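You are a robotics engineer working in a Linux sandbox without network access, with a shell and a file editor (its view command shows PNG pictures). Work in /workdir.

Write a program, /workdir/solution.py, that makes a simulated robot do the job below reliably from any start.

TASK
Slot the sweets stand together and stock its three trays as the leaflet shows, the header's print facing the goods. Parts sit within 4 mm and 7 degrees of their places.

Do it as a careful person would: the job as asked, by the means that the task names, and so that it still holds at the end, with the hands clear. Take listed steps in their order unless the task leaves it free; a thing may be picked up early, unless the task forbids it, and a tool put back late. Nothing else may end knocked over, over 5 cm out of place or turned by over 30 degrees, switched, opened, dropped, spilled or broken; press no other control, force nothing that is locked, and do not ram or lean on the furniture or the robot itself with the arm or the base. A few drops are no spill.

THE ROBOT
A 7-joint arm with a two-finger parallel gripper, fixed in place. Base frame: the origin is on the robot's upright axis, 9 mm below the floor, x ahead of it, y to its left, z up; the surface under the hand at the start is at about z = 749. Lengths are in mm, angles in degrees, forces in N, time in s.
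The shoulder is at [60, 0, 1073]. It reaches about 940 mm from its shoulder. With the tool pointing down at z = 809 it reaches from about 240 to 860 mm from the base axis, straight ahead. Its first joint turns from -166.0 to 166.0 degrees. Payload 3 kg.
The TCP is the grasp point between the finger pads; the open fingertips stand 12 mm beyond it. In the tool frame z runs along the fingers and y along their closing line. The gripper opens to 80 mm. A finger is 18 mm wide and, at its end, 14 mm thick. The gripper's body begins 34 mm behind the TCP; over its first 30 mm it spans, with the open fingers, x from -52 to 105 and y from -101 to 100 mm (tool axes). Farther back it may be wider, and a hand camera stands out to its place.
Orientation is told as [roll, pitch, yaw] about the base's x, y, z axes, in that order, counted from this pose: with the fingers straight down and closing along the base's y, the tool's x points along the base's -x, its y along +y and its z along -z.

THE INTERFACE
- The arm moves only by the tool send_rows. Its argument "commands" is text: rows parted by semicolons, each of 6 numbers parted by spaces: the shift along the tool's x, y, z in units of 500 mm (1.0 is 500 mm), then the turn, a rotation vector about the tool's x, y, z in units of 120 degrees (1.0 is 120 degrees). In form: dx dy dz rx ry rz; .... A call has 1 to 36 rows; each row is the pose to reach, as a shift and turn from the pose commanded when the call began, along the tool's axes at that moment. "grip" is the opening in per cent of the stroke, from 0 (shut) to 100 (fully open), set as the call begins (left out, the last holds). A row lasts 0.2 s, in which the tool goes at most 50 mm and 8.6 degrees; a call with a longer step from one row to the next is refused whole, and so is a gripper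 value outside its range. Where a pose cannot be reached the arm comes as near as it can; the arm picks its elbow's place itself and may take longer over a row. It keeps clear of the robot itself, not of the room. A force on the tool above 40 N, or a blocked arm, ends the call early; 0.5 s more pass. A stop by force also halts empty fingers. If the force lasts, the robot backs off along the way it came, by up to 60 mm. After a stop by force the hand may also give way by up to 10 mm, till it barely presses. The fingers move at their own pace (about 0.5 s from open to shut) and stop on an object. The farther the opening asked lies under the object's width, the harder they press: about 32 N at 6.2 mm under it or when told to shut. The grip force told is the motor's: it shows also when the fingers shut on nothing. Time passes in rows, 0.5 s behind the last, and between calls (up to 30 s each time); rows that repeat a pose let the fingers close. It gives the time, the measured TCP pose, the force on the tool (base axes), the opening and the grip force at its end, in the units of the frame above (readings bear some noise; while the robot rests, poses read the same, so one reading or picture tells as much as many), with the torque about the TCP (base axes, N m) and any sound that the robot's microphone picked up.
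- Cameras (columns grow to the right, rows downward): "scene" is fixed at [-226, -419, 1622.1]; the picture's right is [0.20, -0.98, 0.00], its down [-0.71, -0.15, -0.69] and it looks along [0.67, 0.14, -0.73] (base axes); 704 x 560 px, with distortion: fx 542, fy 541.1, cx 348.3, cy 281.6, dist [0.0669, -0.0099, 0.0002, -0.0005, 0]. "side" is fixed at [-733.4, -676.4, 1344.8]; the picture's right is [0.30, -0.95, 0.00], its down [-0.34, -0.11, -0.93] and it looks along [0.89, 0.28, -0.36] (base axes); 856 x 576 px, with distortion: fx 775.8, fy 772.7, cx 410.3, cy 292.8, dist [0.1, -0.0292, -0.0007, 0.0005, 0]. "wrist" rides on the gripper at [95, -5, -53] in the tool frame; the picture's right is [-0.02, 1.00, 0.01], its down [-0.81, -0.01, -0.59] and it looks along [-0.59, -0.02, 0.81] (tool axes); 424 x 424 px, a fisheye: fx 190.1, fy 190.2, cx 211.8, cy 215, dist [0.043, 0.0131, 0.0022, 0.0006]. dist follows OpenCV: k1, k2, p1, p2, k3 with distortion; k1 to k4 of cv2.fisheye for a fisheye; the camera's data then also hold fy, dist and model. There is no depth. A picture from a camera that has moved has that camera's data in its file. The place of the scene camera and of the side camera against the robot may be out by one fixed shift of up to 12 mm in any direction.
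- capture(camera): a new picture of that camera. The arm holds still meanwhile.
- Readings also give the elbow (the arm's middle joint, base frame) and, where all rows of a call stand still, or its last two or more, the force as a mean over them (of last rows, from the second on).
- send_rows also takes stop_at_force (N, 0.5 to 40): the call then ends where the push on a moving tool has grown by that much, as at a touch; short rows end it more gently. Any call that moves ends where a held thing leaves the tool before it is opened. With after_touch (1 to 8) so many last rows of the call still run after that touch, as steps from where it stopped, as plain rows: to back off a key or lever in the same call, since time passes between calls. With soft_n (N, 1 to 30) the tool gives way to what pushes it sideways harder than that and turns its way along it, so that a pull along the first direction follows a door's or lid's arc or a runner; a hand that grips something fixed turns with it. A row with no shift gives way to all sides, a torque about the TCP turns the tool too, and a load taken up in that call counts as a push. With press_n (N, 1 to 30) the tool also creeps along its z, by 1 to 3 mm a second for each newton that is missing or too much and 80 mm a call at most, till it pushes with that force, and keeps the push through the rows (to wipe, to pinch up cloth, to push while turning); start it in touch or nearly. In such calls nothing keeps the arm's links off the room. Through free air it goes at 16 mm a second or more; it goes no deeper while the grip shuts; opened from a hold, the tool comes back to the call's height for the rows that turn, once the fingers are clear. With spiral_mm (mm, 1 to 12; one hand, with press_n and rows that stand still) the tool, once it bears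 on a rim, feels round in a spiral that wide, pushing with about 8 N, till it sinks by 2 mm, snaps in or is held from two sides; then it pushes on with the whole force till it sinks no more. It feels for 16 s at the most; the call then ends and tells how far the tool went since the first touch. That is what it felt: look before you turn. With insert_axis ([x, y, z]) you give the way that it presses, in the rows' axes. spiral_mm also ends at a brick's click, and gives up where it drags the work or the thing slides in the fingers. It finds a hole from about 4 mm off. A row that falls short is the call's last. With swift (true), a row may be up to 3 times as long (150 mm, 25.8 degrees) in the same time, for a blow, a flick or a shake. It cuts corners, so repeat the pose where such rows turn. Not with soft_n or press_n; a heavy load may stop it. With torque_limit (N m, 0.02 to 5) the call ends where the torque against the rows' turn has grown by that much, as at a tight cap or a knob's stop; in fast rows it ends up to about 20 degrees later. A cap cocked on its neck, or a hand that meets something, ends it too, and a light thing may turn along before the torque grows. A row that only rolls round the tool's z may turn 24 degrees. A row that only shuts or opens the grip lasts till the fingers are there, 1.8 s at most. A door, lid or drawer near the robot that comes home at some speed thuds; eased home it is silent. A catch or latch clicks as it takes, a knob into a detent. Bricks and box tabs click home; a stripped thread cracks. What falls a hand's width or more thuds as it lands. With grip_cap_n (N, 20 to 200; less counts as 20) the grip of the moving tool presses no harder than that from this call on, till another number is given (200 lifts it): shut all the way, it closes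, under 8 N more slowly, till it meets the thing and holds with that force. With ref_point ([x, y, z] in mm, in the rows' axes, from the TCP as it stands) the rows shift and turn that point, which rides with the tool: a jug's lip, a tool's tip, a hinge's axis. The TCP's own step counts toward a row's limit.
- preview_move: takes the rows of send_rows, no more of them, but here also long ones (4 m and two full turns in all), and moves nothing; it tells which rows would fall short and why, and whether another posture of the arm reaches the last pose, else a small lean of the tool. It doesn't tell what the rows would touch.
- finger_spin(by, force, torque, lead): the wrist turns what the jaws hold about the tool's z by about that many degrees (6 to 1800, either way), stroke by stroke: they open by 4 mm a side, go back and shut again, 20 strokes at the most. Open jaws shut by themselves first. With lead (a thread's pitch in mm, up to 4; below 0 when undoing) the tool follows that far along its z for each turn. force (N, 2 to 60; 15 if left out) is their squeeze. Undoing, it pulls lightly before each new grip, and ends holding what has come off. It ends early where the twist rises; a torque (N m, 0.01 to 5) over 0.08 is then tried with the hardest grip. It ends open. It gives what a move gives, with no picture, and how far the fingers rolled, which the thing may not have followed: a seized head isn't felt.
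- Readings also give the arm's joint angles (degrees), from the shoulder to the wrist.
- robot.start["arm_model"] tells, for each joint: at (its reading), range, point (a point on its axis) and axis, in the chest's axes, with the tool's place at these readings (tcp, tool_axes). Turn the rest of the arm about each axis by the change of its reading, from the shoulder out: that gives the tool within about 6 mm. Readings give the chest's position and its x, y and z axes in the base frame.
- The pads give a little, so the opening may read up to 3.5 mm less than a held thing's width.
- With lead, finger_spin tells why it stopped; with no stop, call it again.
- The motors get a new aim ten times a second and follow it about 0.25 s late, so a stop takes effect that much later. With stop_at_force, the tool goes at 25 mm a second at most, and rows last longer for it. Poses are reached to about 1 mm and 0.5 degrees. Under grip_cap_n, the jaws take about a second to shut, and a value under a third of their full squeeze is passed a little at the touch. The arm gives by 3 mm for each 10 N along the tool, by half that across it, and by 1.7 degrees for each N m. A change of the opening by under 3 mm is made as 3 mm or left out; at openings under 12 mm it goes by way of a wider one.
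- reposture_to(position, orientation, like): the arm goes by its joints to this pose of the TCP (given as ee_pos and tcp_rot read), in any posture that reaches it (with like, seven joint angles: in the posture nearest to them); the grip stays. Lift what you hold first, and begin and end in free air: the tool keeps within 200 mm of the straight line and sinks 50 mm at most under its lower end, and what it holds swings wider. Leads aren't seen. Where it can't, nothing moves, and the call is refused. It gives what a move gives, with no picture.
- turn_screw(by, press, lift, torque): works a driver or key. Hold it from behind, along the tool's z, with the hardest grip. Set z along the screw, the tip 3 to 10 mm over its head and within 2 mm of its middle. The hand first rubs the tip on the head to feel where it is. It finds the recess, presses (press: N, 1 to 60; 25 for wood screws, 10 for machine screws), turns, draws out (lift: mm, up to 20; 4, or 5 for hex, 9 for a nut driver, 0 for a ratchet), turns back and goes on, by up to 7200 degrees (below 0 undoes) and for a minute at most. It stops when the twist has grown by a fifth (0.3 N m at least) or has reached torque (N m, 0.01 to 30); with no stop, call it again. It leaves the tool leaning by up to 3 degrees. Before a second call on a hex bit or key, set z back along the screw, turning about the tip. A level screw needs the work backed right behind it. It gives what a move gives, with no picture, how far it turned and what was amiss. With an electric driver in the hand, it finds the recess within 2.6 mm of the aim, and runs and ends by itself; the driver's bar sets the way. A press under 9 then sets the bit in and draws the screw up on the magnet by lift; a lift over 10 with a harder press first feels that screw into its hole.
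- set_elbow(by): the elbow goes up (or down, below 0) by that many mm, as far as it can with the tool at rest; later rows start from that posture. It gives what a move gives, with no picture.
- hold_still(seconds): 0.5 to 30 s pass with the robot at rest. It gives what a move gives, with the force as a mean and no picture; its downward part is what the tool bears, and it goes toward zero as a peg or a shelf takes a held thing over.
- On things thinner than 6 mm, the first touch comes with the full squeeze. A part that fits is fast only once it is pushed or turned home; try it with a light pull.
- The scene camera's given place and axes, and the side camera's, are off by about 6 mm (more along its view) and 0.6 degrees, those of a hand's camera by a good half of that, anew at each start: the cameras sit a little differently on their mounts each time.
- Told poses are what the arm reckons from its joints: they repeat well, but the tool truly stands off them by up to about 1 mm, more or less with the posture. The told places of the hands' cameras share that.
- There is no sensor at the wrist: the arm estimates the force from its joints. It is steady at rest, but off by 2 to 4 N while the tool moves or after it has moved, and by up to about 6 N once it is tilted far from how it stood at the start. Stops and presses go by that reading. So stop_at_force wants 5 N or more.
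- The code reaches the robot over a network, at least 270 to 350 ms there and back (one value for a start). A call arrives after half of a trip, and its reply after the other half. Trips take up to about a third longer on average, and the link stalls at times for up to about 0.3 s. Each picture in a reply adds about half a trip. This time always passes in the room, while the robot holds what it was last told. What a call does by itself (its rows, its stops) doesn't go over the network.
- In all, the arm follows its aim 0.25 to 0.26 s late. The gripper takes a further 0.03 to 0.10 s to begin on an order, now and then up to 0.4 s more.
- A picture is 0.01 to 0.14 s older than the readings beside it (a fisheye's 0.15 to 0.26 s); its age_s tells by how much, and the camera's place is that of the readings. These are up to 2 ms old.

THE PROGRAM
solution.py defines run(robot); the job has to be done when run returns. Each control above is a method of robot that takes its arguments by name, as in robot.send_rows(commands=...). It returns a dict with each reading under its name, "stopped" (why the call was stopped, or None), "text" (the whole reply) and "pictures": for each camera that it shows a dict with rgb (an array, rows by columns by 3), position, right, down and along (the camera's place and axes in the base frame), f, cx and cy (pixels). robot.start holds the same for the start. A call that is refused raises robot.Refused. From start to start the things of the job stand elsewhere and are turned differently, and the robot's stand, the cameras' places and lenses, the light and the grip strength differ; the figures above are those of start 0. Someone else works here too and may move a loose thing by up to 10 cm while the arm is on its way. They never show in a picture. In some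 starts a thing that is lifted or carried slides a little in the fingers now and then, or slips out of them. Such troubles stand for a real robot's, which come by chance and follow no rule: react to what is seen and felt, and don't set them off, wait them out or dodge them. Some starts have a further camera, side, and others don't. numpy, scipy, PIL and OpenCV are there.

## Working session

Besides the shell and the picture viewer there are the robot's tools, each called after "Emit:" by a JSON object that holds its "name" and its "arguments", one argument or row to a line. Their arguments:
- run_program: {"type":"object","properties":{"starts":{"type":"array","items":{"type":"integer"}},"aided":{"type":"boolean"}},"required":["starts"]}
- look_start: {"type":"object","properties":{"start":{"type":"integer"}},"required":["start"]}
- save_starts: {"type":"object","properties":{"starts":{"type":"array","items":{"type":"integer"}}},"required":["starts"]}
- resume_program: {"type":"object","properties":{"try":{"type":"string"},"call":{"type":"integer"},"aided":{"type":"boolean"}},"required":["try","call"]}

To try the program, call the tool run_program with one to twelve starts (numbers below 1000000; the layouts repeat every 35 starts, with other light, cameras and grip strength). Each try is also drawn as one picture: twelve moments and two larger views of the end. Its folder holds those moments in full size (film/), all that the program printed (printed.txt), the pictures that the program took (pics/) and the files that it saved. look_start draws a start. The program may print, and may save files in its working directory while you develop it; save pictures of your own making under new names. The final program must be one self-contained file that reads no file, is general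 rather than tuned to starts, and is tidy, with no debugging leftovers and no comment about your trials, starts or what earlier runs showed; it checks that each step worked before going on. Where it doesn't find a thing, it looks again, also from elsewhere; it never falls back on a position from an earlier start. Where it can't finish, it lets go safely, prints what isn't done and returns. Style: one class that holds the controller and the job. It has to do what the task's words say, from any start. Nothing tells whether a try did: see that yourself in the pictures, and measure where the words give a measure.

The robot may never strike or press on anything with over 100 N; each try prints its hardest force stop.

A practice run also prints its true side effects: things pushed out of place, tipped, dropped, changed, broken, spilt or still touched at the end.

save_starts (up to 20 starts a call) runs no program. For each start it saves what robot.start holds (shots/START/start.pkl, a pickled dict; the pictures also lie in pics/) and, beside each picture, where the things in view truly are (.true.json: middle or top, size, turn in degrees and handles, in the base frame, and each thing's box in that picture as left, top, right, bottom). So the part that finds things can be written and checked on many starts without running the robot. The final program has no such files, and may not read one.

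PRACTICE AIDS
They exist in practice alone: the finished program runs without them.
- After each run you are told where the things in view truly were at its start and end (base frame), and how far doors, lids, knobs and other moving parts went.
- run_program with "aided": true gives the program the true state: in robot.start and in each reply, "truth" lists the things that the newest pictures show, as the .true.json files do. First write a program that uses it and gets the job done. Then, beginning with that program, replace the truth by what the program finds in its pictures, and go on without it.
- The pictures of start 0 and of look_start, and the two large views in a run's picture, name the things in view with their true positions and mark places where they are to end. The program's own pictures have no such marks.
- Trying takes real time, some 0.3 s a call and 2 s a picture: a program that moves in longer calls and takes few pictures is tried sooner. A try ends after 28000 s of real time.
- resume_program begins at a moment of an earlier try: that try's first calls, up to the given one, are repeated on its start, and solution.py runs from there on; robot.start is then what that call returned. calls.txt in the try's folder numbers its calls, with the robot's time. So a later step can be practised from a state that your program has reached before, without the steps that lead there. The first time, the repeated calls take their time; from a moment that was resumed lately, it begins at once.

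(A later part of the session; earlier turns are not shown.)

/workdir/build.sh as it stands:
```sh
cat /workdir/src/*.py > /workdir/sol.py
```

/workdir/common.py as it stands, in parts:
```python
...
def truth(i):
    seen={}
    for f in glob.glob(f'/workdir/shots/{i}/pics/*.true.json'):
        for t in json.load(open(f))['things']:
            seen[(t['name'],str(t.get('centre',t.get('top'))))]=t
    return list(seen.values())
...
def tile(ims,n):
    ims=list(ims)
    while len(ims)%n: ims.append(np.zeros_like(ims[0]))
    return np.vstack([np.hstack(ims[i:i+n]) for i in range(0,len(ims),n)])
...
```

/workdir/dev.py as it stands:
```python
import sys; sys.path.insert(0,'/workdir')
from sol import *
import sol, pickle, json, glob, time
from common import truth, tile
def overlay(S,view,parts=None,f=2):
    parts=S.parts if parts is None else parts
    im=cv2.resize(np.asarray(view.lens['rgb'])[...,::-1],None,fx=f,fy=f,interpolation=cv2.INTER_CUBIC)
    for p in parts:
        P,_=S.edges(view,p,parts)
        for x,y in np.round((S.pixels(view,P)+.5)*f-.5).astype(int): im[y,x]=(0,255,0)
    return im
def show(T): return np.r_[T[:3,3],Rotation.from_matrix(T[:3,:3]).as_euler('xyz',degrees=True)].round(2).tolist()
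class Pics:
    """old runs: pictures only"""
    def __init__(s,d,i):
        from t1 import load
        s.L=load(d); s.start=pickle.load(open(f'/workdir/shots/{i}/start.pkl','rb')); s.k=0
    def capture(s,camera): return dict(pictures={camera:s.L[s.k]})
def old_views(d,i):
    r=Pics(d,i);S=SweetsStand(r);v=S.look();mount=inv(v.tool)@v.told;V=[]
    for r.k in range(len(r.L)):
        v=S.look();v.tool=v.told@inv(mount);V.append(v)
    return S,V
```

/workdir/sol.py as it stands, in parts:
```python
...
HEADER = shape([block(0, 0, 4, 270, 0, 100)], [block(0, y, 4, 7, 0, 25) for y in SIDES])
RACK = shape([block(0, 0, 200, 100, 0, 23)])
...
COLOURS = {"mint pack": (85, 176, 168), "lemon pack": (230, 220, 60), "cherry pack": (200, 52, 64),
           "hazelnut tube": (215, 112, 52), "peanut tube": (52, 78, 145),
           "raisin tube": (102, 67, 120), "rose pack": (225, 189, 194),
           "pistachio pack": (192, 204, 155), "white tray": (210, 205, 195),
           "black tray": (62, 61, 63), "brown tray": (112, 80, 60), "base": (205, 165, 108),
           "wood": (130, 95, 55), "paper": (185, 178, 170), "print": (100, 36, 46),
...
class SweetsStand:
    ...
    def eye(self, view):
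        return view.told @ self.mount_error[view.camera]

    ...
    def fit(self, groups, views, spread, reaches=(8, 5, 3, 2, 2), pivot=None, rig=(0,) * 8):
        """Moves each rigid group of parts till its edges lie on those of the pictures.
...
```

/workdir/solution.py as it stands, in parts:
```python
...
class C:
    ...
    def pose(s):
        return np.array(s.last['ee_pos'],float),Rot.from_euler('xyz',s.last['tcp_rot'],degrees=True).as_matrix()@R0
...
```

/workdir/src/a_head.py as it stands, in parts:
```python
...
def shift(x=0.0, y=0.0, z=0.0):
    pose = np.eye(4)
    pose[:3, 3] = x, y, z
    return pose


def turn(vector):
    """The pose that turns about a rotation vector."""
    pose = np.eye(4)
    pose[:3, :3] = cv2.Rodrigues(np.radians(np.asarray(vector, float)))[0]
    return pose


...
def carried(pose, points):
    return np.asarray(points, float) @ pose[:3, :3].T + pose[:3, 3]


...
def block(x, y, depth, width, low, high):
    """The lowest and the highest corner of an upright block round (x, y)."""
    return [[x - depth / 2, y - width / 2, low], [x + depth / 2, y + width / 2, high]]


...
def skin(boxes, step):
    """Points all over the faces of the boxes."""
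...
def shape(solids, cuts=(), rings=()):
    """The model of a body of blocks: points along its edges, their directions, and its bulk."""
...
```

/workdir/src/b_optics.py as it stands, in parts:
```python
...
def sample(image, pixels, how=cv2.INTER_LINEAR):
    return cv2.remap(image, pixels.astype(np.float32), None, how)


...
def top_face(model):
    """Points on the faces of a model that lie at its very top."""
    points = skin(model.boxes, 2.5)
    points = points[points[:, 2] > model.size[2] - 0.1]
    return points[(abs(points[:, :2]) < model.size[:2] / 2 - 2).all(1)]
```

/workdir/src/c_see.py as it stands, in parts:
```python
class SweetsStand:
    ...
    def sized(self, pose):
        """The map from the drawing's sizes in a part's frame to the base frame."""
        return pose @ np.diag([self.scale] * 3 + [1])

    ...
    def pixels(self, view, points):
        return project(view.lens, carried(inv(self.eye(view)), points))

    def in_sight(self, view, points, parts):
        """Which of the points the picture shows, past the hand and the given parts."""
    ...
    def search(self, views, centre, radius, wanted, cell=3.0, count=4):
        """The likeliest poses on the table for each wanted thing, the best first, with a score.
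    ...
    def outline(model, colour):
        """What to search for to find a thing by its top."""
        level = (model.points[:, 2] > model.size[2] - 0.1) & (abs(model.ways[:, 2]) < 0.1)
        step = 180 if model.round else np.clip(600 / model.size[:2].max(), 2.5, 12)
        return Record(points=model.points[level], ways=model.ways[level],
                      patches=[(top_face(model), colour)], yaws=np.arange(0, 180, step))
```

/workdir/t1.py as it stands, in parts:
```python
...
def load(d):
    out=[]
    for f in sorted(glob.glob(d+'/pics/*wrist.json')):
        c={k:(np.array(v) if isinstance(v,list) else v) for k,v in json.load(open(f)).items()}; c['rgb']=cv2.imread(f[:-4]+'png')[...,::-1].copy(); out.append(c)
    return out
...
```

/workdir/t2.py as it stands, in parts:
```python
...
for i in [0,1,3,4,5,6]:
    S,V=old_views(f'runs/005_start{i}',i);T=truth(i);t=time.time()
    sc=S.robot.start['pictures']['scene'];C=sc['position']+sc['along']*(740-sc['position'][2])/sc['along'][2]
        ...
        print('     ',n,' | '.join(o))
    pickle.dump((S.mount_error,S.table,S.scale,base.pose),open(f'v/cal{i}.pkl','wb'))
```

View /workdir/v/a.png

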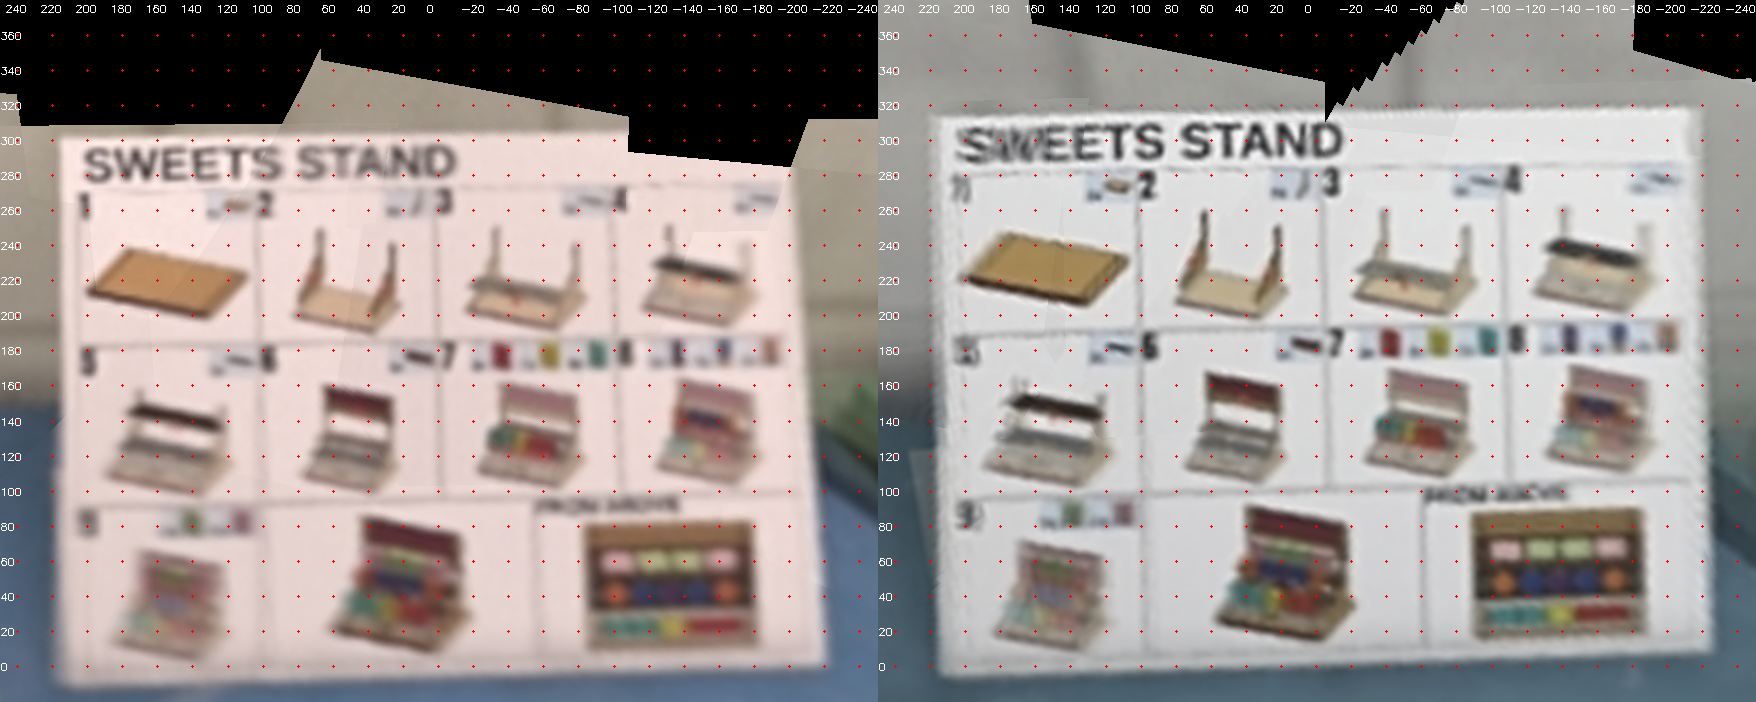

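```bash
cd /workdir; cat > t3.py <<'E'
from dev import *
from scipy.optimize import least_squares, minimize
ims=[]
def patch(x,y,d,w,z): return skin(np.array([block(x,y,d,w,z,z)],float),5)
W,H=448,328
SHEET=shape([block(H/2,0,H,W,-.2,0),block(53,-138,73,101,0,.1)])
for i in [0,1,3,4,5,6]:
    S,V=old_views(f'runs/005_start{i}',i);S.mount_error,S.table,S.scale,bp=pickle.load(open(f'v/cal{i}.pkl','rb'));s0=S.scale;V=V[1:]
    pts=np.linspace([0,-W/2,0],[0,W/2,0],200)
    want=Record(points=pts,ways=np.tile(Y,(200,1)),yaws=np.arange(0,360,2.5),patches=[(patch(10,0,12,W-10,0),COLOURS['paper']),(patch(-12,0,12,W,0),COLOURS['table']),(np.vstack([patch(10,y,12,14,0) for y in(W/2+20,-W/2-20)]),COLOURS['table'])])
    t=time.time();f=S.search(V,bp[:3,3],850,[want],cell=5)[0]
    print(i,[round(a,2) for a,b in f],show(inv(bp)@f[0][1]),round(time.time()-t,1))
    p=Record(shape=SHEET,pose=f[0][1]@turn(-58*Y))
    q=S.fit([[p]],V,(15,15,15,2,4,2),(10,8,6,4,3,2,2),rig=(0,)*6+(.04,0));print('   ',q,show(p.pose),S.table,S.scale,s0)
    u,v=np.meshgrid(np.arange(-65,-235,-.3),np.arange(110,-10,-.3));G=carried(S.sized(p.pose),np.stack([v,u,0*u],-1))
    c=G[200,250];k=max(V,key=lambda v:S.in_sight(v,G[::40,::40].reshape(-1,3),[]).mean()**4*(S.eye(v)[:3,3]-c)@p.pose[:3,2]/norm(S.eye(v)[:3,3]-c)**3)
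    o=sample(k.lens['rgb'],S.pixels(k,G),cv2.INTER_CUBIC)[...,::-1].copy()
    for a in range(-230,-65,10):
        x=int((-65-a)/.3);cv2.putText(o,str(-a),(x-12,12),0,.35,(0,0,0))
        for b in range(0,110,10): y=int((110-b)/.3);cv2.circle(o,(x,y),1,(0,0,255),-1);cv2.putText(o,str(b),(0,y+4),0,.35,(0,0,0))
    ims.append(o);S.scale=s0
    want=S.outline(HEADER,COLOURS['wood']);want.patches=[(patch(0,0,2,260,z),COLOURS['wood']) for z in(85,)]
    f=S.search(V,bp[:3,3],650,[want,S.outline(RACK,COLOURS['wood'])])
    sb=[t for t in truth(i) if 'board' in t['name']][1];T=shift(*sb['centre'])@turn(Z*sb['yaw'])
    for g in f: print('   ',[(round(a,2),np.array(show(inv(T)@b))[[0,1,5]].round().tolist()) for a,b in g])
cv2.imwrite('v/a.png',tile(ims,3))
E
sed -i 's/return points\[(abs(points\[:, :2\]) < model.size\[:2\] \/ 2 - 2).all(1)\]/return points[(abs(points[:, :2]) < model.size[:2] \/ 2 - 1).all(1)]/' src/b_optics.py; sh build.sh; python3 t3.py
```

```text
0 [0.12, 0.1, 0.1, 0.07] [-342.68, 228.52, 0.0, 0.0, 0.0, 165.81] 2.8
    [0.87339479] [660.65, -652.16, 753.85, 0.49, -57.17, -61.0] 747.6670017265525 0.8948484999766102 0.956393070733502
    [(0.67, [37.0, -0.0, 180.0]), (0.63, [39.0, 21.0, 180.0]), (0.59, [35.0, -22.0, 177.0]), (0.55, [38.0, 43.0, 177.0])]
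    [(0.41, [-2.0, 3.0, 92.0]), (0.35, [24.0, -391.0, -148.0]), (0.33, [-65.0, -242.0, -148.0]), (0.32, [28.0, -306.0, 119.0])]
1 [0.51, 0.41, 0.3, 0.28] [-311.3, 219.81, 0.0, 0.0, 0.0, -162.15] 3.0
    [0.87079343] [906.32, -48.97, 748.27, -0.62, -60.16, 13.93] 743.1398699594117 0.918186837932952 0.9478344326720923
    [(0.51, [-996.0, -242.0, 124.0]), (0.5, [-1016.0, -255.0, 124.0]), (0.5, [39.0, 0.0, 1.0]), (0.49, [-1035.0, -267.0, 124.0])]
    [(0.39, [-19.0, -0.0, 92.0]), (0.38, [-211.0, -172.0, 53.0]), (0.38, [-196.0, -156.0, 53.0]), (0.38, [-205.0, -88.0, 143.0])]
3 [0.42, 0.32, 0.28, 0.27] [-235.4, 355.58, 0.0, 0.0, 0.0, 173.21] 3.0
    [0.89144393] [389.57, -701.08, 736.91, -0.44, -60.02, -44.47] 732.4358426038424 0.9604114518874175 0.987491288553467
    [(0.5, [40.0, 3.0, 178.0]), (0.46, [41.0, -18.0, -179.0]), (0.43, [42.0, 27.0, 178.0]), (0.4, [42.0, -40.0, -179.0])]
    [(0.3, [-80.0, -280.0, 87.0]), (0.29, [-81.0, -315.0, 87.0]), (0.28, [-178.0, -278.0, 87.0]), (0.28, [-81.0, -259.0, 87.0])]
4 [0.45, 0.39, 0.31, 0.23] [390.65, -94.84, 0.0, 0.0, 0.0, 32.06] 3.0
    [0.86041975] [789.36, 456.18, 750.79, -0.24, -58.66, 39.57] 746.7579695243152 0.9461883488541017 0.9949964899841218
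    [(0.54, [42.0, 3.0, 1.0]), (0.49, [40.0, -18.0, -2.0]), (0.46, [40.0, 25.0, -2.0]), (0.45, [43.0, -39.0, 1.0])]
    [(0.36, [0.0, -1.0, 90.0]), (0.36, [8.0, -382.0, 57.0]), (0.36, [22.0, -265.0, -30.0]), (0.35, [27.0, -354.0, 57.0])]
5 [0.25, 0.18, 0.17, 0.16] [128.0, -350.74, 0.0, 0.0, 0.0, -20.33] 3.1
    [0.84869591] [655.74, -302.22, 741.65, -0.6, -60.57, -20.61] 736.2507016523471 0.9700699953116282 0.9654646907821581
    [(0.58, [36.0, -1.0, 178.0]), (0.54, [34.0, -27.0, 178.0]), (0.51, [38.0, 22.0, 178.0]), (0.48, [35.0, -49.0, 178.0])]
    [(0.36, [-28.0, -271.0, 108.0]), (0.36, [-95.0, -220.0, 18.0]), (0.35, [-32.0, -250.0, 108.0]), (0.35, [-117.0, -300.0, 108.0])]
6 [0.51, 0.32, 0.29, 0.28] [235.02, -346.5, 0.0, 0.0, 0.0, -8.51] 3.5
    [0.9042245] [809.59, -264.63, 748.6, -0.82, -60.58, -1.98] 742.6445263626439 0.9365689657136079 0.9539158520746157
    [(0.53, [43.0, 3.0, 180.0]), (0.47, [43.0, -18.0, 180.0]), (0.46, [42.0, 24.0, 180.0]), (0.42, [41.0, -40.0, -178.0])]
    [(0.41, [-123.0, -163.0, 106.0]), (0.41, [-116.0, -184.0, 106.0]), (0.4, [-183.0, -132.0, 16.0]), (0.4, [-108.0, -216.0, 106.0])]
```

View /workdir/v/a.png

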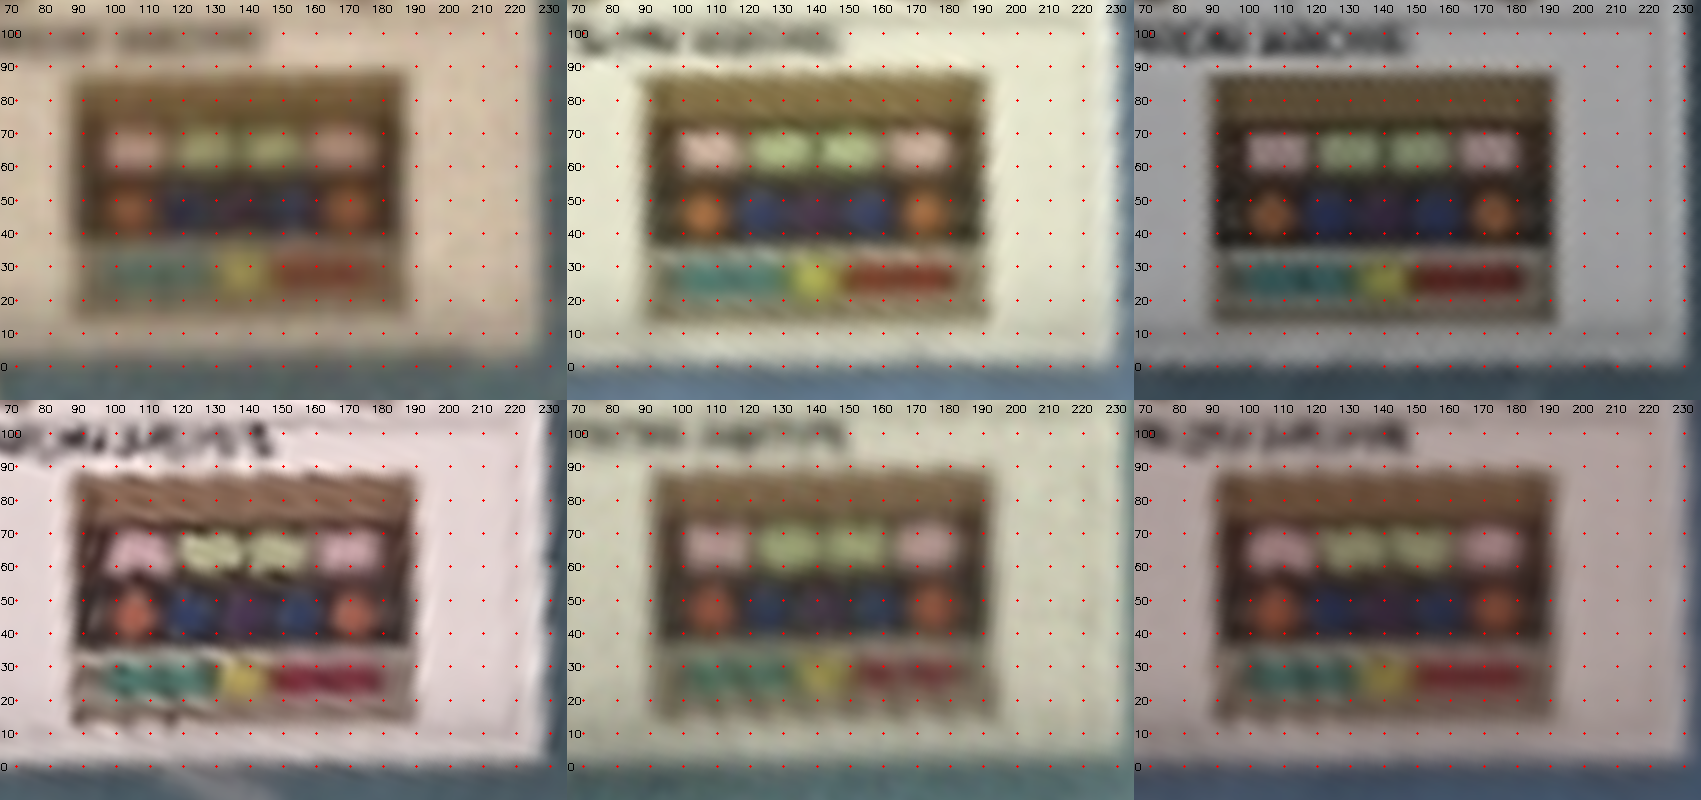

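```bash
cd /workdir && ls && cat build.sh && wc -l src/*.py && cat src/a_head.py
```

```text
__pycache__
build.sh
common.py
dev.py
fit2.pkl
fit2b.pkl
m.py
meas.py
pics
runs
shots
sol.py
solution.py
src
start0
t1.py
t2.py
t3.py
v
cat /workdir/src/*.py > /workdir/sol.py
  184 src/a_head.py
   59 src/b_optics.py
  227 src/c_see.py
  470 total
"""Slots the sweets stand together and stocks it as its leaflet shows.

Every part has an edge model. The models are found in the hand camera's pictures and fitted to
them, which also gives the table's height, the kit's size and the error of the camera's mount.
Lengths are in mm and angles in degrees; a pose is a 4 x 4 matrix in the robot's base frame.
"""
import itertools
from types import SimpleNamespace as Record

import cv2
import numpy as np
from numpy.linalg import inv, norm
from scipy.optimize import linear_sum_assignment
from scipy.spatial import cKDTree
from scipy.spatial.transform import Rotation

X, Y, Z = np.eye(3)


# ------------------------------------------------------------------------------------ geometry

def shift(x=0.0, y=0.0, z=0.0):
    pose = np.eye(4)
    pose[:3, 3] = x, y, z
    return pose


def turn(vector):
    """The pose that turns about a rotation vector."""
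    pose = np.eye(4)
    pose[:3, :3] = cv2.Rodrigues(np.radians(np.asarray(vector, float)))[0]
    return pose


def motion(six):
    """The pose of a shift and a rotation vector."""
    return shift(*six[:3]) @ turn(six[3:])


def amount(pose):
    """The shift and the rotation vector of a pose."""
    return np.r_[pose[:3, 3], Rotation.from_matrix(pose[:3, :3]).as_rotvec(degrees=True)]


def carried(pose, points):
    return np.asarray(points, float) @ pose[:3, :3].T + pose[:3, 3]


def heading(vector):
    return np.degrees(np.arctan2(vector[1], vector[0]))


def wrapped(angle, period=360):
    return (angle + period / 2) % period - period / 2


def block(x, y, depth, width, low, high):
    """The lowest and the highest corner of an upright block round (x, y)."""
    return [[x - depth / 2, y - width / 2, low], [x + depth / 2, y + width / 2, high]]


def depth_in(boxes, points):
    """How deep each point lies in the nearest of the boxes; below 0 outside them."""
    over = np.maximum(boxes[:, 0] - points[:, None], points[:, None] - boxes[:, 1])
    return -(norm(np.maximum(over, 0), axis=2) + np.minimum(over.max(2), 0)).min(1)


def blocked(boxes, points, eye):
    """Which points the boxes hide from the eye."""
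    rays = eye - points
    slope = 1 / np.where(abs(rays) < 1e-9, 1e-9, rays)
    hidden = np.zeros(len(points), bool)
    for low, high in boxes:
        a, b = (low + 0.05 - points) * slope, (high - 0.05 - points) * slope
        hidden |= np.minimum(a, b).max(1).clip(0) < np.maximum(a, b).min(1).clip(None, 1)
    return hidden


def skin(boxes, step):
    """Points all over the faces of the boxes."""
    points = []
    for low, high in boxes:
        lines = [np.linspace(a, b, int((b - a) / step) + 2) for a, b in zip(low, high)]
        grid = np.stack(np.meshgrid(*lines), -1).reshape(-1, 3)
        points.append(grid[((grid == low) | (grid == high)).any(1)])
    return np.vstack(points)


def shape(solids, cuts=(), rings=()):
    """The model of a body of blocks: points along its edges, their directions, and its bulk."""
    blocks = np.array(list(solids) + list(cuts), float)
    lines = [np.unique(blocks[:, :, k].round(3)) for k in range(3)]
    middles = np.stack(np.meshgrid(*[(g[1:] + g[:-1]) / 2 for g in lines], indexing="ij"), -1)
    filled = np.zeros(middles.shape[:3], bool)
    for number, (low, high) in enumerate(blocks):
        filled[((middles > low) & (middles < high)).all(-1)] = number < len(solids)

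    points, ways = [], []
    for k, (a, b) in enumerate([(1, 2), (0, 2), (0, 1)]):
        cells = np.moveaxis(np.pad(filled, 1).astype(int), k, 2)
        runs = np.diff((np.diff(np.diff(cells, axis=0), axis=1) != 0).astype(int), axis=2)
        for (i, j, first), (_, _, last) in zip(np.argwhere(runs > 0), np.argwhere(runs < 0)):
            low, high = lines[k][first] + 1.5, lines[k][last] - 1.5
            count = max(1, int((high - low) / 2))
            edge = np.zeros((count, 3))
            edge[:, a], edge[:, b] = lines[a][i], lines[b][j]
            edge[:, k] = low + (np.arange(count) + 0.5) / count * (high - low)
            points.append(edge)
            ways.append(np.tile(np.eye(3)[k], (count, 1)))
    angles = np.linspace(0, 2 * np.pi, 48, endpoint=False)[:, None]
    for *centre, radius in rings:
        points.append(centre + radius * (np.cos(angles) * X + np.sin(angles) * Y))
        ways.append(np.cos(angles) * Y - np.sin(angles) * X)

    boxes, left = [], filled.copy()
    while left.any():
        low = np.argwhere(left)[0]
        high = low + 1
        for step in np.eye(3, dtype=int):
            while ((high + step <= filled.shape).all()
                   and filled[tuple(map(slice, low, high + step))].all()):
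                high += step
        left[tuple(map(slice, low, high))] = False
        boxes.append([[g[i] for g, i in zip(lines, corner)] for corner in (low, high)])
    return Record(points=np.vstack(points), ways=np.vstack(ways), boxes=np.array(boxes),
                  size=np.array([g[-1] - g[0] for g in lines]), round=False)


def tube_shape(diameter, height):
    solids = [block(0, 0, diameter * np.cos(a), diameter * np.sin(a), 0, height)
              for a in np.radians([15, 30, 45, 60, 75])]
    model = shape(solids, rings=[(0, 0, z, diameter / 2) for z in (0, height)])
    return Record(points=model.points[-96:], ways=model.ways[-96:], boxes=np.array(solids),
                  size=np.array([diameter, diameter, height], float), round=True)


def tray_shape(pockets=(), rings=()):
    slots = [block(0, y, 25.4, 7.4, 0, 5) for y in SIDES]
    return shape([block(0, 0, 48, 231, 0, 21), block(0, 0, 48, 270, 0, 5)],
                 slots + list(pockets), rings)


# ------------------------------------------------------------------------------------- the kit
# Sizes are those of the kit's drawing; the real kit is this times a factor that is measured.
# A part's origin is the middle of its underside; on the stand, x runs to the back, y to the left.

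SIDES = (122, -122)
SLOT_FLOOR = 4
POST = 77
POCKET_FLOOR = 5
RACK_FLOOR = 5
RACK_SLOTS = (-35, 0, 35)
FIVE, FOUR = (90, 45, 0, -45, -90), (84, 28, -28, -84)

BASE = shape([block(0, 0, 200, 280, 0, 18)],
             [block(0, y, 181.2, 6.6, SLOT_FLOOR, 18) for y in SIDES])
BOARD = shape([block(0, 0, 180, 6, 0, 26), block(25, 0, 130, 6, 0, 56),
               block(51, 0, 78, 6, 0, 86), block(POST, 0, 26, 6, 0, 180),
               block(-66, 0, 24, 6, 0, 40), block(-14, 0, 24, 6, 0, 70),
               block(38, 0, 24, 6, 0, 100)], [block(POST, 0, 4.8, 6, 155, 180)])
HEADER = shape([block(0, 0, 4, 270, 0, 100)], [block(0, y, 4, 7, 0, 25) for y in SIDES])
RACK = shape([block(0, 0, 200, 100, 0, 23)])
SMALL_PACK = shape([block(0, 0, 22, 40, 0, 60)])
LARGE_PACK = shape([block(0, 0, 32, 51, 0, 75)])
TUBE = tube_shape(34, 76)

TIERS = [
    Record(tray="white tray", x=-66, z=26, pockets=FIVE, goods=SMALL_PACK,
           shape=tray_shape([block(0, y, 24.2, 42.2, POCKET_FLOOR, 21) for y in FIVE]),
           stock=["mint pack"] * 2 + ["lemon pack"] + ["cherry pack"] * 2),
    Record(tray="black tray", x=-14, z=56, pockets=FIVE, goods=TUBE,
           shape=tray_shape(rings=[(0, y, 21, 18) for y in FIVE]),
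           stock=["hazelnut tube"] * 2 + ["peanut tube"] * 2 + ["raisin tube"]),
    Record(tray="brown tray", x=38, z=86, pockets=FOUR, goods=LARGE_PACK,
           shape=tray_shape([block(0, y, 34.2, 53.2, POCKET_FLOOR, 21) for y in FOUR]),
           stock=["rose pack"] * 2 + ["pistachio pack"] * 2)]

COLOURS = {"mint pack": (85, 176, 168), "lemon pack": (230, 220, 60), "cherry pack": (200, 52, 64),
           "hazelnut tube": (215, 112, 52), "peanut tube": (52, 78, 145),
           "raisin tube": (102, 67, 120), "rose pack": (225, 189, 194),
           "pistachio pack": (192, 204, 155), "white tray": (210, 205, 195),
           "black tray": (62, 61, 63), "brown tray": (112, 80, 60), "base": (205, 165, 108),
           "wood": (130, 95, 55), "paper": (185, 178, 170), "print": (100, 36, 46),
           "table": (65, 90, 110)}
```

```bash
cd /workdir && cat src/b_optics.py src/c_see.py
```

```text
# ------------------------------------------------------------------------------------ the robot

FINGERS_DOWN = np.diag([-1.0, 1, -1, 1])
TIP = 12
STROKE = 80


def hand_boxes(opening):
    """The bulk of the hand in the tool's frame; the fingers come first."""
    fingers = [block(0, side * (opening / 2 + middle), width, thick, low, high)
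               for side in (1, -1)
               for middle, width, thick, low, high in [(7, 18, 14, -8, TIP), (11, 20, 18, -20, -8),
                                                       (15, 21, 24, -34, -20)]]
    return np.array(fingers + [
        block(0, 0, 40, 204, -50, -34), block(0, 0, 54, 204, -105, -50),
        block(0, 0, 100, 190, -230, -105), block(-42, 0, 28, 42, -86, -47),
        block(90, 0, 40, 42, -88, -47), block(50, 0, 50, 20, -100, -68)])


def project(lens, points):
    """Pixels of points that are given in the camera's frame."""
    x, y, z = np.moveaxis(points, -1, 0)
    k = lens.get("dist", np.zeros(5))
    if lens.get("model") == "fisheye":
        r = np.hypot(x, y) + 1e-9
        angle = np.arctan2(r, z)
        gain = angle * np.polyval([k[3], k[2], k[1], k[0], 1], angle ** 2) / r
        u, v = x * gain, y * gain
    else:
        a, b = x / z.clip(1), y / z.clip(1)
        r2 = (a * a + b * b).clip(0, 2)
        gain = np.polyval([k[4], k[1], k[0], 1], r2)
        u = a * gain + 2 * k[2] * a * b + k[3] * (r2 + 2 * a * a)
        v = b * gain + 2 * k[3] * a * b + k[2] * (r2 + 2 * b * b)
    return np.stack([lens["f"] * u + lens["cx"], lens.get("fy", lens["f"]) * v + lens["cy"]], -1)


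def sample(image, pixels, how=cv2.INTER_LINEAR):
    return cv2.remap(image, pixels.astype(np.float32), None, how)


def tint(rgb):
    """Colours as two figures for hue and saturation and a lesser one for brightness."""
    r, g, b = np.moveaxis(np.asarray(rgb, np.float32), -1, 0)
    value = np.maximum(np.maximum(r, g), b) + 6
    return np.stack([(r - (g + b) / 2) / value, 0.87 * (g - b) / value, 0.35 * np.log(value)], -1)


def likeness(tints, colour):
    return np.exp(-0.5 * ((tints - tint(colour)) ** 2).sum(-1) / 0.2 ** 2)


def top_face(model):
    """Points on the faces of a model that lie at its very top."""
    points = skin(model.boxes, 2.5)
    points = points[points[:, 2] > model.size[2] - 0.1]
    return points[(abs(points[:, :2]) < model.size[:2] / 2 - 1).all(1)]


class SweetsStand:
    """The controller and the job."""

    def __init__(self, robot):
        self.robot = robot
        self.reading = robot.start
        self.aim = self.tool()
        self.table = 742.0
        self.scale = 0.96
        self.mount_error = {name: np.eye(4) for name in robot.start["pictures"]}
        self.parts = []
        self.held = None

    # ---------------------------------------------------------------------------------- seeing

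    def tool(self):
        pose = shift(*self.reading["ee_pos"])
        pose[:3, :3] = Rotation.from_euler("xyz", self.reading["tcp_rot"], degrees=True).as_matrix()
        return pose @ FINGERS_DOWN

    def sized(self, pose):
        """The map from the drawing's sizes in a part's frame to the base frame."""
        return pose @ np.diag([self.scale] * 3 + [1])

    def offset(self, x=0.0, y=0.0, z=0.0):
        """A shift by lengths of the drawing."""
        return shift(*self.scale * np.array([x, y, z]))

    def look(self, camera="wrist"):
        """A new picture, with its camera's pose and the pixels that show the room."""
        lens = self.robot.capture(camera=camera)["pictures"][camera]
        rgb = np.asarray(lens["rgb"], np.float32)
        told = shift(*lens["position"])
        told[:3, :3] = Rotation.from_matrix(
            np.column_stack([lens["right"], lens["down"], lens["along"]])).as_matrix()
        rows, columns = np.indices(rgb.shape[:2])
        ring = np.hypot(columns - lens["cx"], rows - lens["cy"]).astype(int)
        light = np.bincount(ring.ravel(), rgb.mean(2).ravel()) / np.bincount(ring.ravel()).clip(1)
        clear = np.pad((ring < np.flatnonzero(light > 15).max() - 4)[3:-3, 3:-3], 3)
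        return Record(camera=camera, lens=lens, told=told, rgb=cv2.GaussianBlur(rgb, (0, 0), 0.6),
                      clear=clear.astype(np.uint8), tool=self.tool(), opening=self.reading["width"])

    def eye(self, view):
        return view.told @ self.mount_error[view.camera]

    def pixels(self, view, points):
        return project(view.lens, carried(inv(self.eye(view)), points))

    def in_sight(self, view, points, parts):
        """Which of the points the picture shows, past the hand and the given parts."""
        eye = self.eye(view)[:3, 3]
        pixels = self.pixels(view, points).round().astype(int)
        columns, rows = pixels.clip(0, np.array(view.clear.shape[::-1]) - 1).T
        seen = view.clear[rows, columns] > 0
        bodies = [(view.tool, hand_boxes(view.opening)[:10] + [[-2], [2]])]
        for pose, boxes in bodies + [(self.sized(part.pose), part.shape.boxes) for part in parts]:
            back = inv(pose)
            local, origin = carried(back, points[seen]), carried(back, eye)
            hidden = blocked([(boxes[:, 0].min(0), boxes[:, 1].max(0))], local, origin)
            hidden[hidden] = blocked(boxes, local[hidden], origin)
            seen[seen] = ~hidden
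        return seen

    def edges(self, view, part, others):
        """The points on a part's edges that a picture shows, and the edges' directions."""
        points, ways, size = part.shape.points, part.shape.ways, part.shape.size
        pose = self.sized(part.pose)
        if part.shape.round:
            eye = carried(inv(pose), self.eye(view)[:3, 3])
            spread = np.degrees(np.arccos(min(1, size[0] / 2 / norm(eye[:2]))))
            line = np.linspace([size[0] / 2, 0, 2], [size[0] / 2, 0, size[2] - 2], 36)
            sides = [carried(turn(Z * (heading(eye) + a)), line) for a in (spread, -spread)]
            points, ways = np.vstack([points] + sides), np.vstack([ways, np.tile(Z, (72, 1))])
        points = carried(pose, points)
        seen = self.in_sight(view, points, others)
        return points[seen], ways[seen] @ part.pose[:3, :3].T

    def match(self, view, points, ways, reach):
        """For points on edges: how far off the picture's nearest edge is, in pixels, how much
        that counts, and how the pixel moves across the edge when the point moves."""
        pixels = self.pixels(view, points)
        slopes = np.stack([self.pixels(view, points + 0.01 * e) - pixels for e in np.eye(3)], -1) * 100
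        along = np.einsum("nij,nj->ni", slopes, ways)
        length = norm(along, axis=1) + 1e-9
        along /= length[:, None]
        across = along[:, ::-1] * [1, -1]
        steps = np.arange(-reach - 1, reach + 1.1, 0.5)
        line = pixels[:, None] + steps[:, None] * across[:, None]
        profile = sum(sample(view.rgb, line + k * along[:, None], cv2.INTER_CUBIC) for k in (-1, 0, 1)) / 3
        contrast = norm(profile[:, 2:] - profile[:, :-2], axis=2)
        contrast *= np.sqrt(100 / (profile.mean((1, 2)) + 15))[:, None]
        before, at, after, steps = contrast[:, :-2], contrast[:, 1:-1], contrast[:, 2:], steps[2:-2]
        merit = (at >= before) * (at > after) * np.sqrt((at - 2).clip(0)) * np.exp(-(steps / reach) ** 2)
        best = np.arange(len(points)), merit.argmax(1)
        before, at, after = before[best], at[best], after[best]
        miss = steps[best[1]] + (0.25 * (after - before) / (2 * at - before - after).clip(1e-6)).clip(-1, 1)
        share = length.clip(0, 1)
        a, b = cKDTree(pixels).query_pairs(3, output_type="ndarray").T
        gap = abs(((pixels[a] - pixels[b]) * across[a]).sum(1))
        crowded = (gap > 0.4) & (gap < 2.5)
        share[np.r_[a[crowded], b[crowded]]] *= 0.15
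        return Record(miss=miss, share=share, sure=((at - 3) / 5).clip(0, 1) * (merit[best] > 0),
                      slope=np.einsum("ni,nij->nj", across, slopes))

    def fit(self, groups, views, spread, reaches=(8, 5, 3, 2, 2), pivot=None, rig=(0,) * 8):
        """Moves each rigid group of parts till its edges lie on those of the pictures.

        spread tells how far a group may be off along and about the axes of the pivot, which is its
        first part unless given. rig tells the same of the camera's mount, then of the kit's size
        and of the table's height. Gives for each group the share of its edges that was found."""
        moved = [part for group in groups for part in group]
        scene = moved + [part for part in self.parts if not any(part is p for p in moved)]
        spreads = np.r_[rig, np.tile(spread, len(groups))]
        gone = np.zeros(len(spreads))
        for reach in reaches:
            pivots = [group[0].pose if pivot is None else pivot for group in groups]
            rows, matches, owners = [], [], []
            for view, (number, group) in itertools.product(views, enumerate(groups)):
                points, ways = map(np.vstack, zip(*[self.edges(view, p, scene) for p in group]))
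                if len(points) < 6:
                    continue
                found = self.match(view, points, ways, reach)
                row = np.zeros((len(points), len(spreads)))
                for first, sign, frame in ((0, -1, self.eye(view)), (8 + 6 * number, 1, pivots[number])):
                    lever = np.radians(np.cross(points - frame[:3, 3], found.slope))
                    row[:, first:first + 6] = sign * np.hstack([found.slope @ frame[:3, :3], lever @ frame[:3, :3]])
                row[:, 6] = (found.slope * (points - pivots[number][:3, 3])).sum(1)
                row[:, 7] = found.slope[:, 2]
                rows.append(row * spreads)
                matches.append([found.miss, found.share, found.sure])
                owners.append(np.full(len(points), number))
            if not rows:
                return np.zeros(len(groups))
            rows, (miss, share, sure) = np.vstack(rows), np.hstack(matches)
            left = miss
            for width in (0.6, 0.4, 0.25, 0.2):
                weighted = rows.T * share * sure / (1 + (left / (width * reach)) ** 2)
                step = np.linalg.solve(weighted @ rows + np.eye(len(gone)), weighted @ miss - gone)
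                left = miss - rows @ step
            gone += step
            step *= spreads
            self.mount_error[views[0].camera] = self.mount_error[views[0].camera] @ motion(step[:6])
            self.scale *= 1 + step[6]
            self.table += step[7]
            for group, frame, six in zip(groups, pivots, step[8:].reshape(-1, 6)):
                change = shift(z=step[7]) @ frame @ motion(six) @ inv(frame)
                for part in group:
                    part.pose = change @ shift(*step[6] * (part.pose - frame)[:3, 3]) @ part.pose
        owners = np.concatenate(owners)
        hits = np.bincount(owners, share * sure * (abs(left) < 1), len(groups))
        return hits / (np.bincount(owners, share, len(groups)) + 3)

    def plan_view(self, views, grid, height):
        """The pictures laid on a level plane: their tints, their weights and the edges' directions."""
        points = grid + Z * (self.table + height * self.scale)
        coarse = points[::3, ::3]
        tints, weights, edges = [], [], 0
        for view in views:
            rgb = sample(view.rgb, self.pixels(view, points))
            seen = self.in_sight(view, coarse.reshape(-1, 3), []).reshape(coarse.shape[:2])
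            rays = self.eye(view)[:3, 3] - coarse
            weight = cv2.erode(seen.astype(np.uint8), None) * (
                view.lens["f"] ** 2 * rays[..., 2] / norm(rays, axis=2) ** 3).clip(0, 1) ** 1.5
            weight = cv2.resize(weight.astype(np.float32), rgb.shape[1::-1])
            slope = cv2.Sobel(rgb, -1, 1, 0) + 1j * cv2.Sobel(rgb, -1, 0, 1)
            edges = edges + weight * (slope ** 2).sum(2) / ((abs(slope) ** 2).sum(2) + 35 * (rgb.mean(2) + 15))
            tints.append(tint(rgb))
            weights.append(weight)
        total = sum(weights) + 1e-4
        return Record(tints=np.array(tints), weights=np.array(weights) / total, edges=edges / total)

    def search(self, views, centre, radius, wanted, cell=3.0, count=4):
        """The likeliest poses on the table for each wanted thing, the best first, with a score.

        A wanted thing has edge points with their directions, level patches of known colour and the
        headings to be tried."""
        line = np.arange(-radius, radius, cell)
        grid = np.stack(np.meshgrid(centre[0] + line, centre[1] + line, [0]), -1)[:, :, 0]
        plans = {}

        def plan(height):
            if height not in plans:
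                plans[height] = self.plan_view(views, grid, height)
            return plans[height]

        def gather(image, points, weights, yaw):
            cells = carried(turn(Z * yaw), points)[:, :2] * self.scale / cell
            half = int(abs(cells).max()) + 2
            kernel = np.zeros((2 * half + 1,) * 2, np.float32)
            for corner in itertools.product((0, 1), repeat=2):
                near = np.floor(cells).astype(int) + corner
                np.add.at(kernel, tuple(near.T[::-1] + half), weights * (1 - abs(cells - near)).prod(1))
            return cv2.filter2D(image, -1, kernel, borderType=cv2.BORDER_CONSTANT)

        results = []
        for thing in wanted:
            heights = thing.points[:, 2].round()
            alike = [(plan(h).weights * likeness(plan(h).tints, colour)).sum(0)
                     for points, colour in thing.patches for h in [points[0, 2].round()]]
            best, best_yaw = np.zeros((2,) + grid.shape[:2], np.float32)
            for yaw in thing.yaws:
                ways = ((thing.ways @ [1, 1j, 0]) * np.exp(1j * np.radians(yaw + 90))) ** 2 / len(heights)
                score = sum(gather(half(plan(h).edges).astype(np.float32), thing.points[heights == h],
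                                   half(ways[heights == h]), yaw)
                            for h in np.unique(heights) for half in (np.real, np.imag))
                for image, (points, _) in zip(alike, thing.patches):
                    score *= gather(image, points, 1 / len(points), yaw)
                best_yaw[score > best] = yaw
                best = np.maximum(best, score)
            found = []
            for _ in range(count):
                row, column = np.unravel_index(best.argmax(), best.shape)
                pose = shift(*grid[row, column] + Z * self.table) @ turn(Z * best_yaw[row, column])
                found.append((float(best[row, column]), pose))
                cv2.circle(best, (int(column), int(row)), int(22 / cell), 0, -1)
            results.append(found)
        return results

    @staticmethod
    def outline(model, colour):
        """What to search for to find a thing by its top."""
        level = (model.points[:, 2] > model.size[2] - 0.1) & (abs(model.ways[:, 2]) < 0.1)
        step = 180 if model.round else np.clip(600 / model.size[:2].max(), 2.5, 12)
        return Record(points=model.points[level], ways=model.ways[level],
                      patches=[(top_face(model), colour)], yaws=np.arange(0, 180, step))
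```

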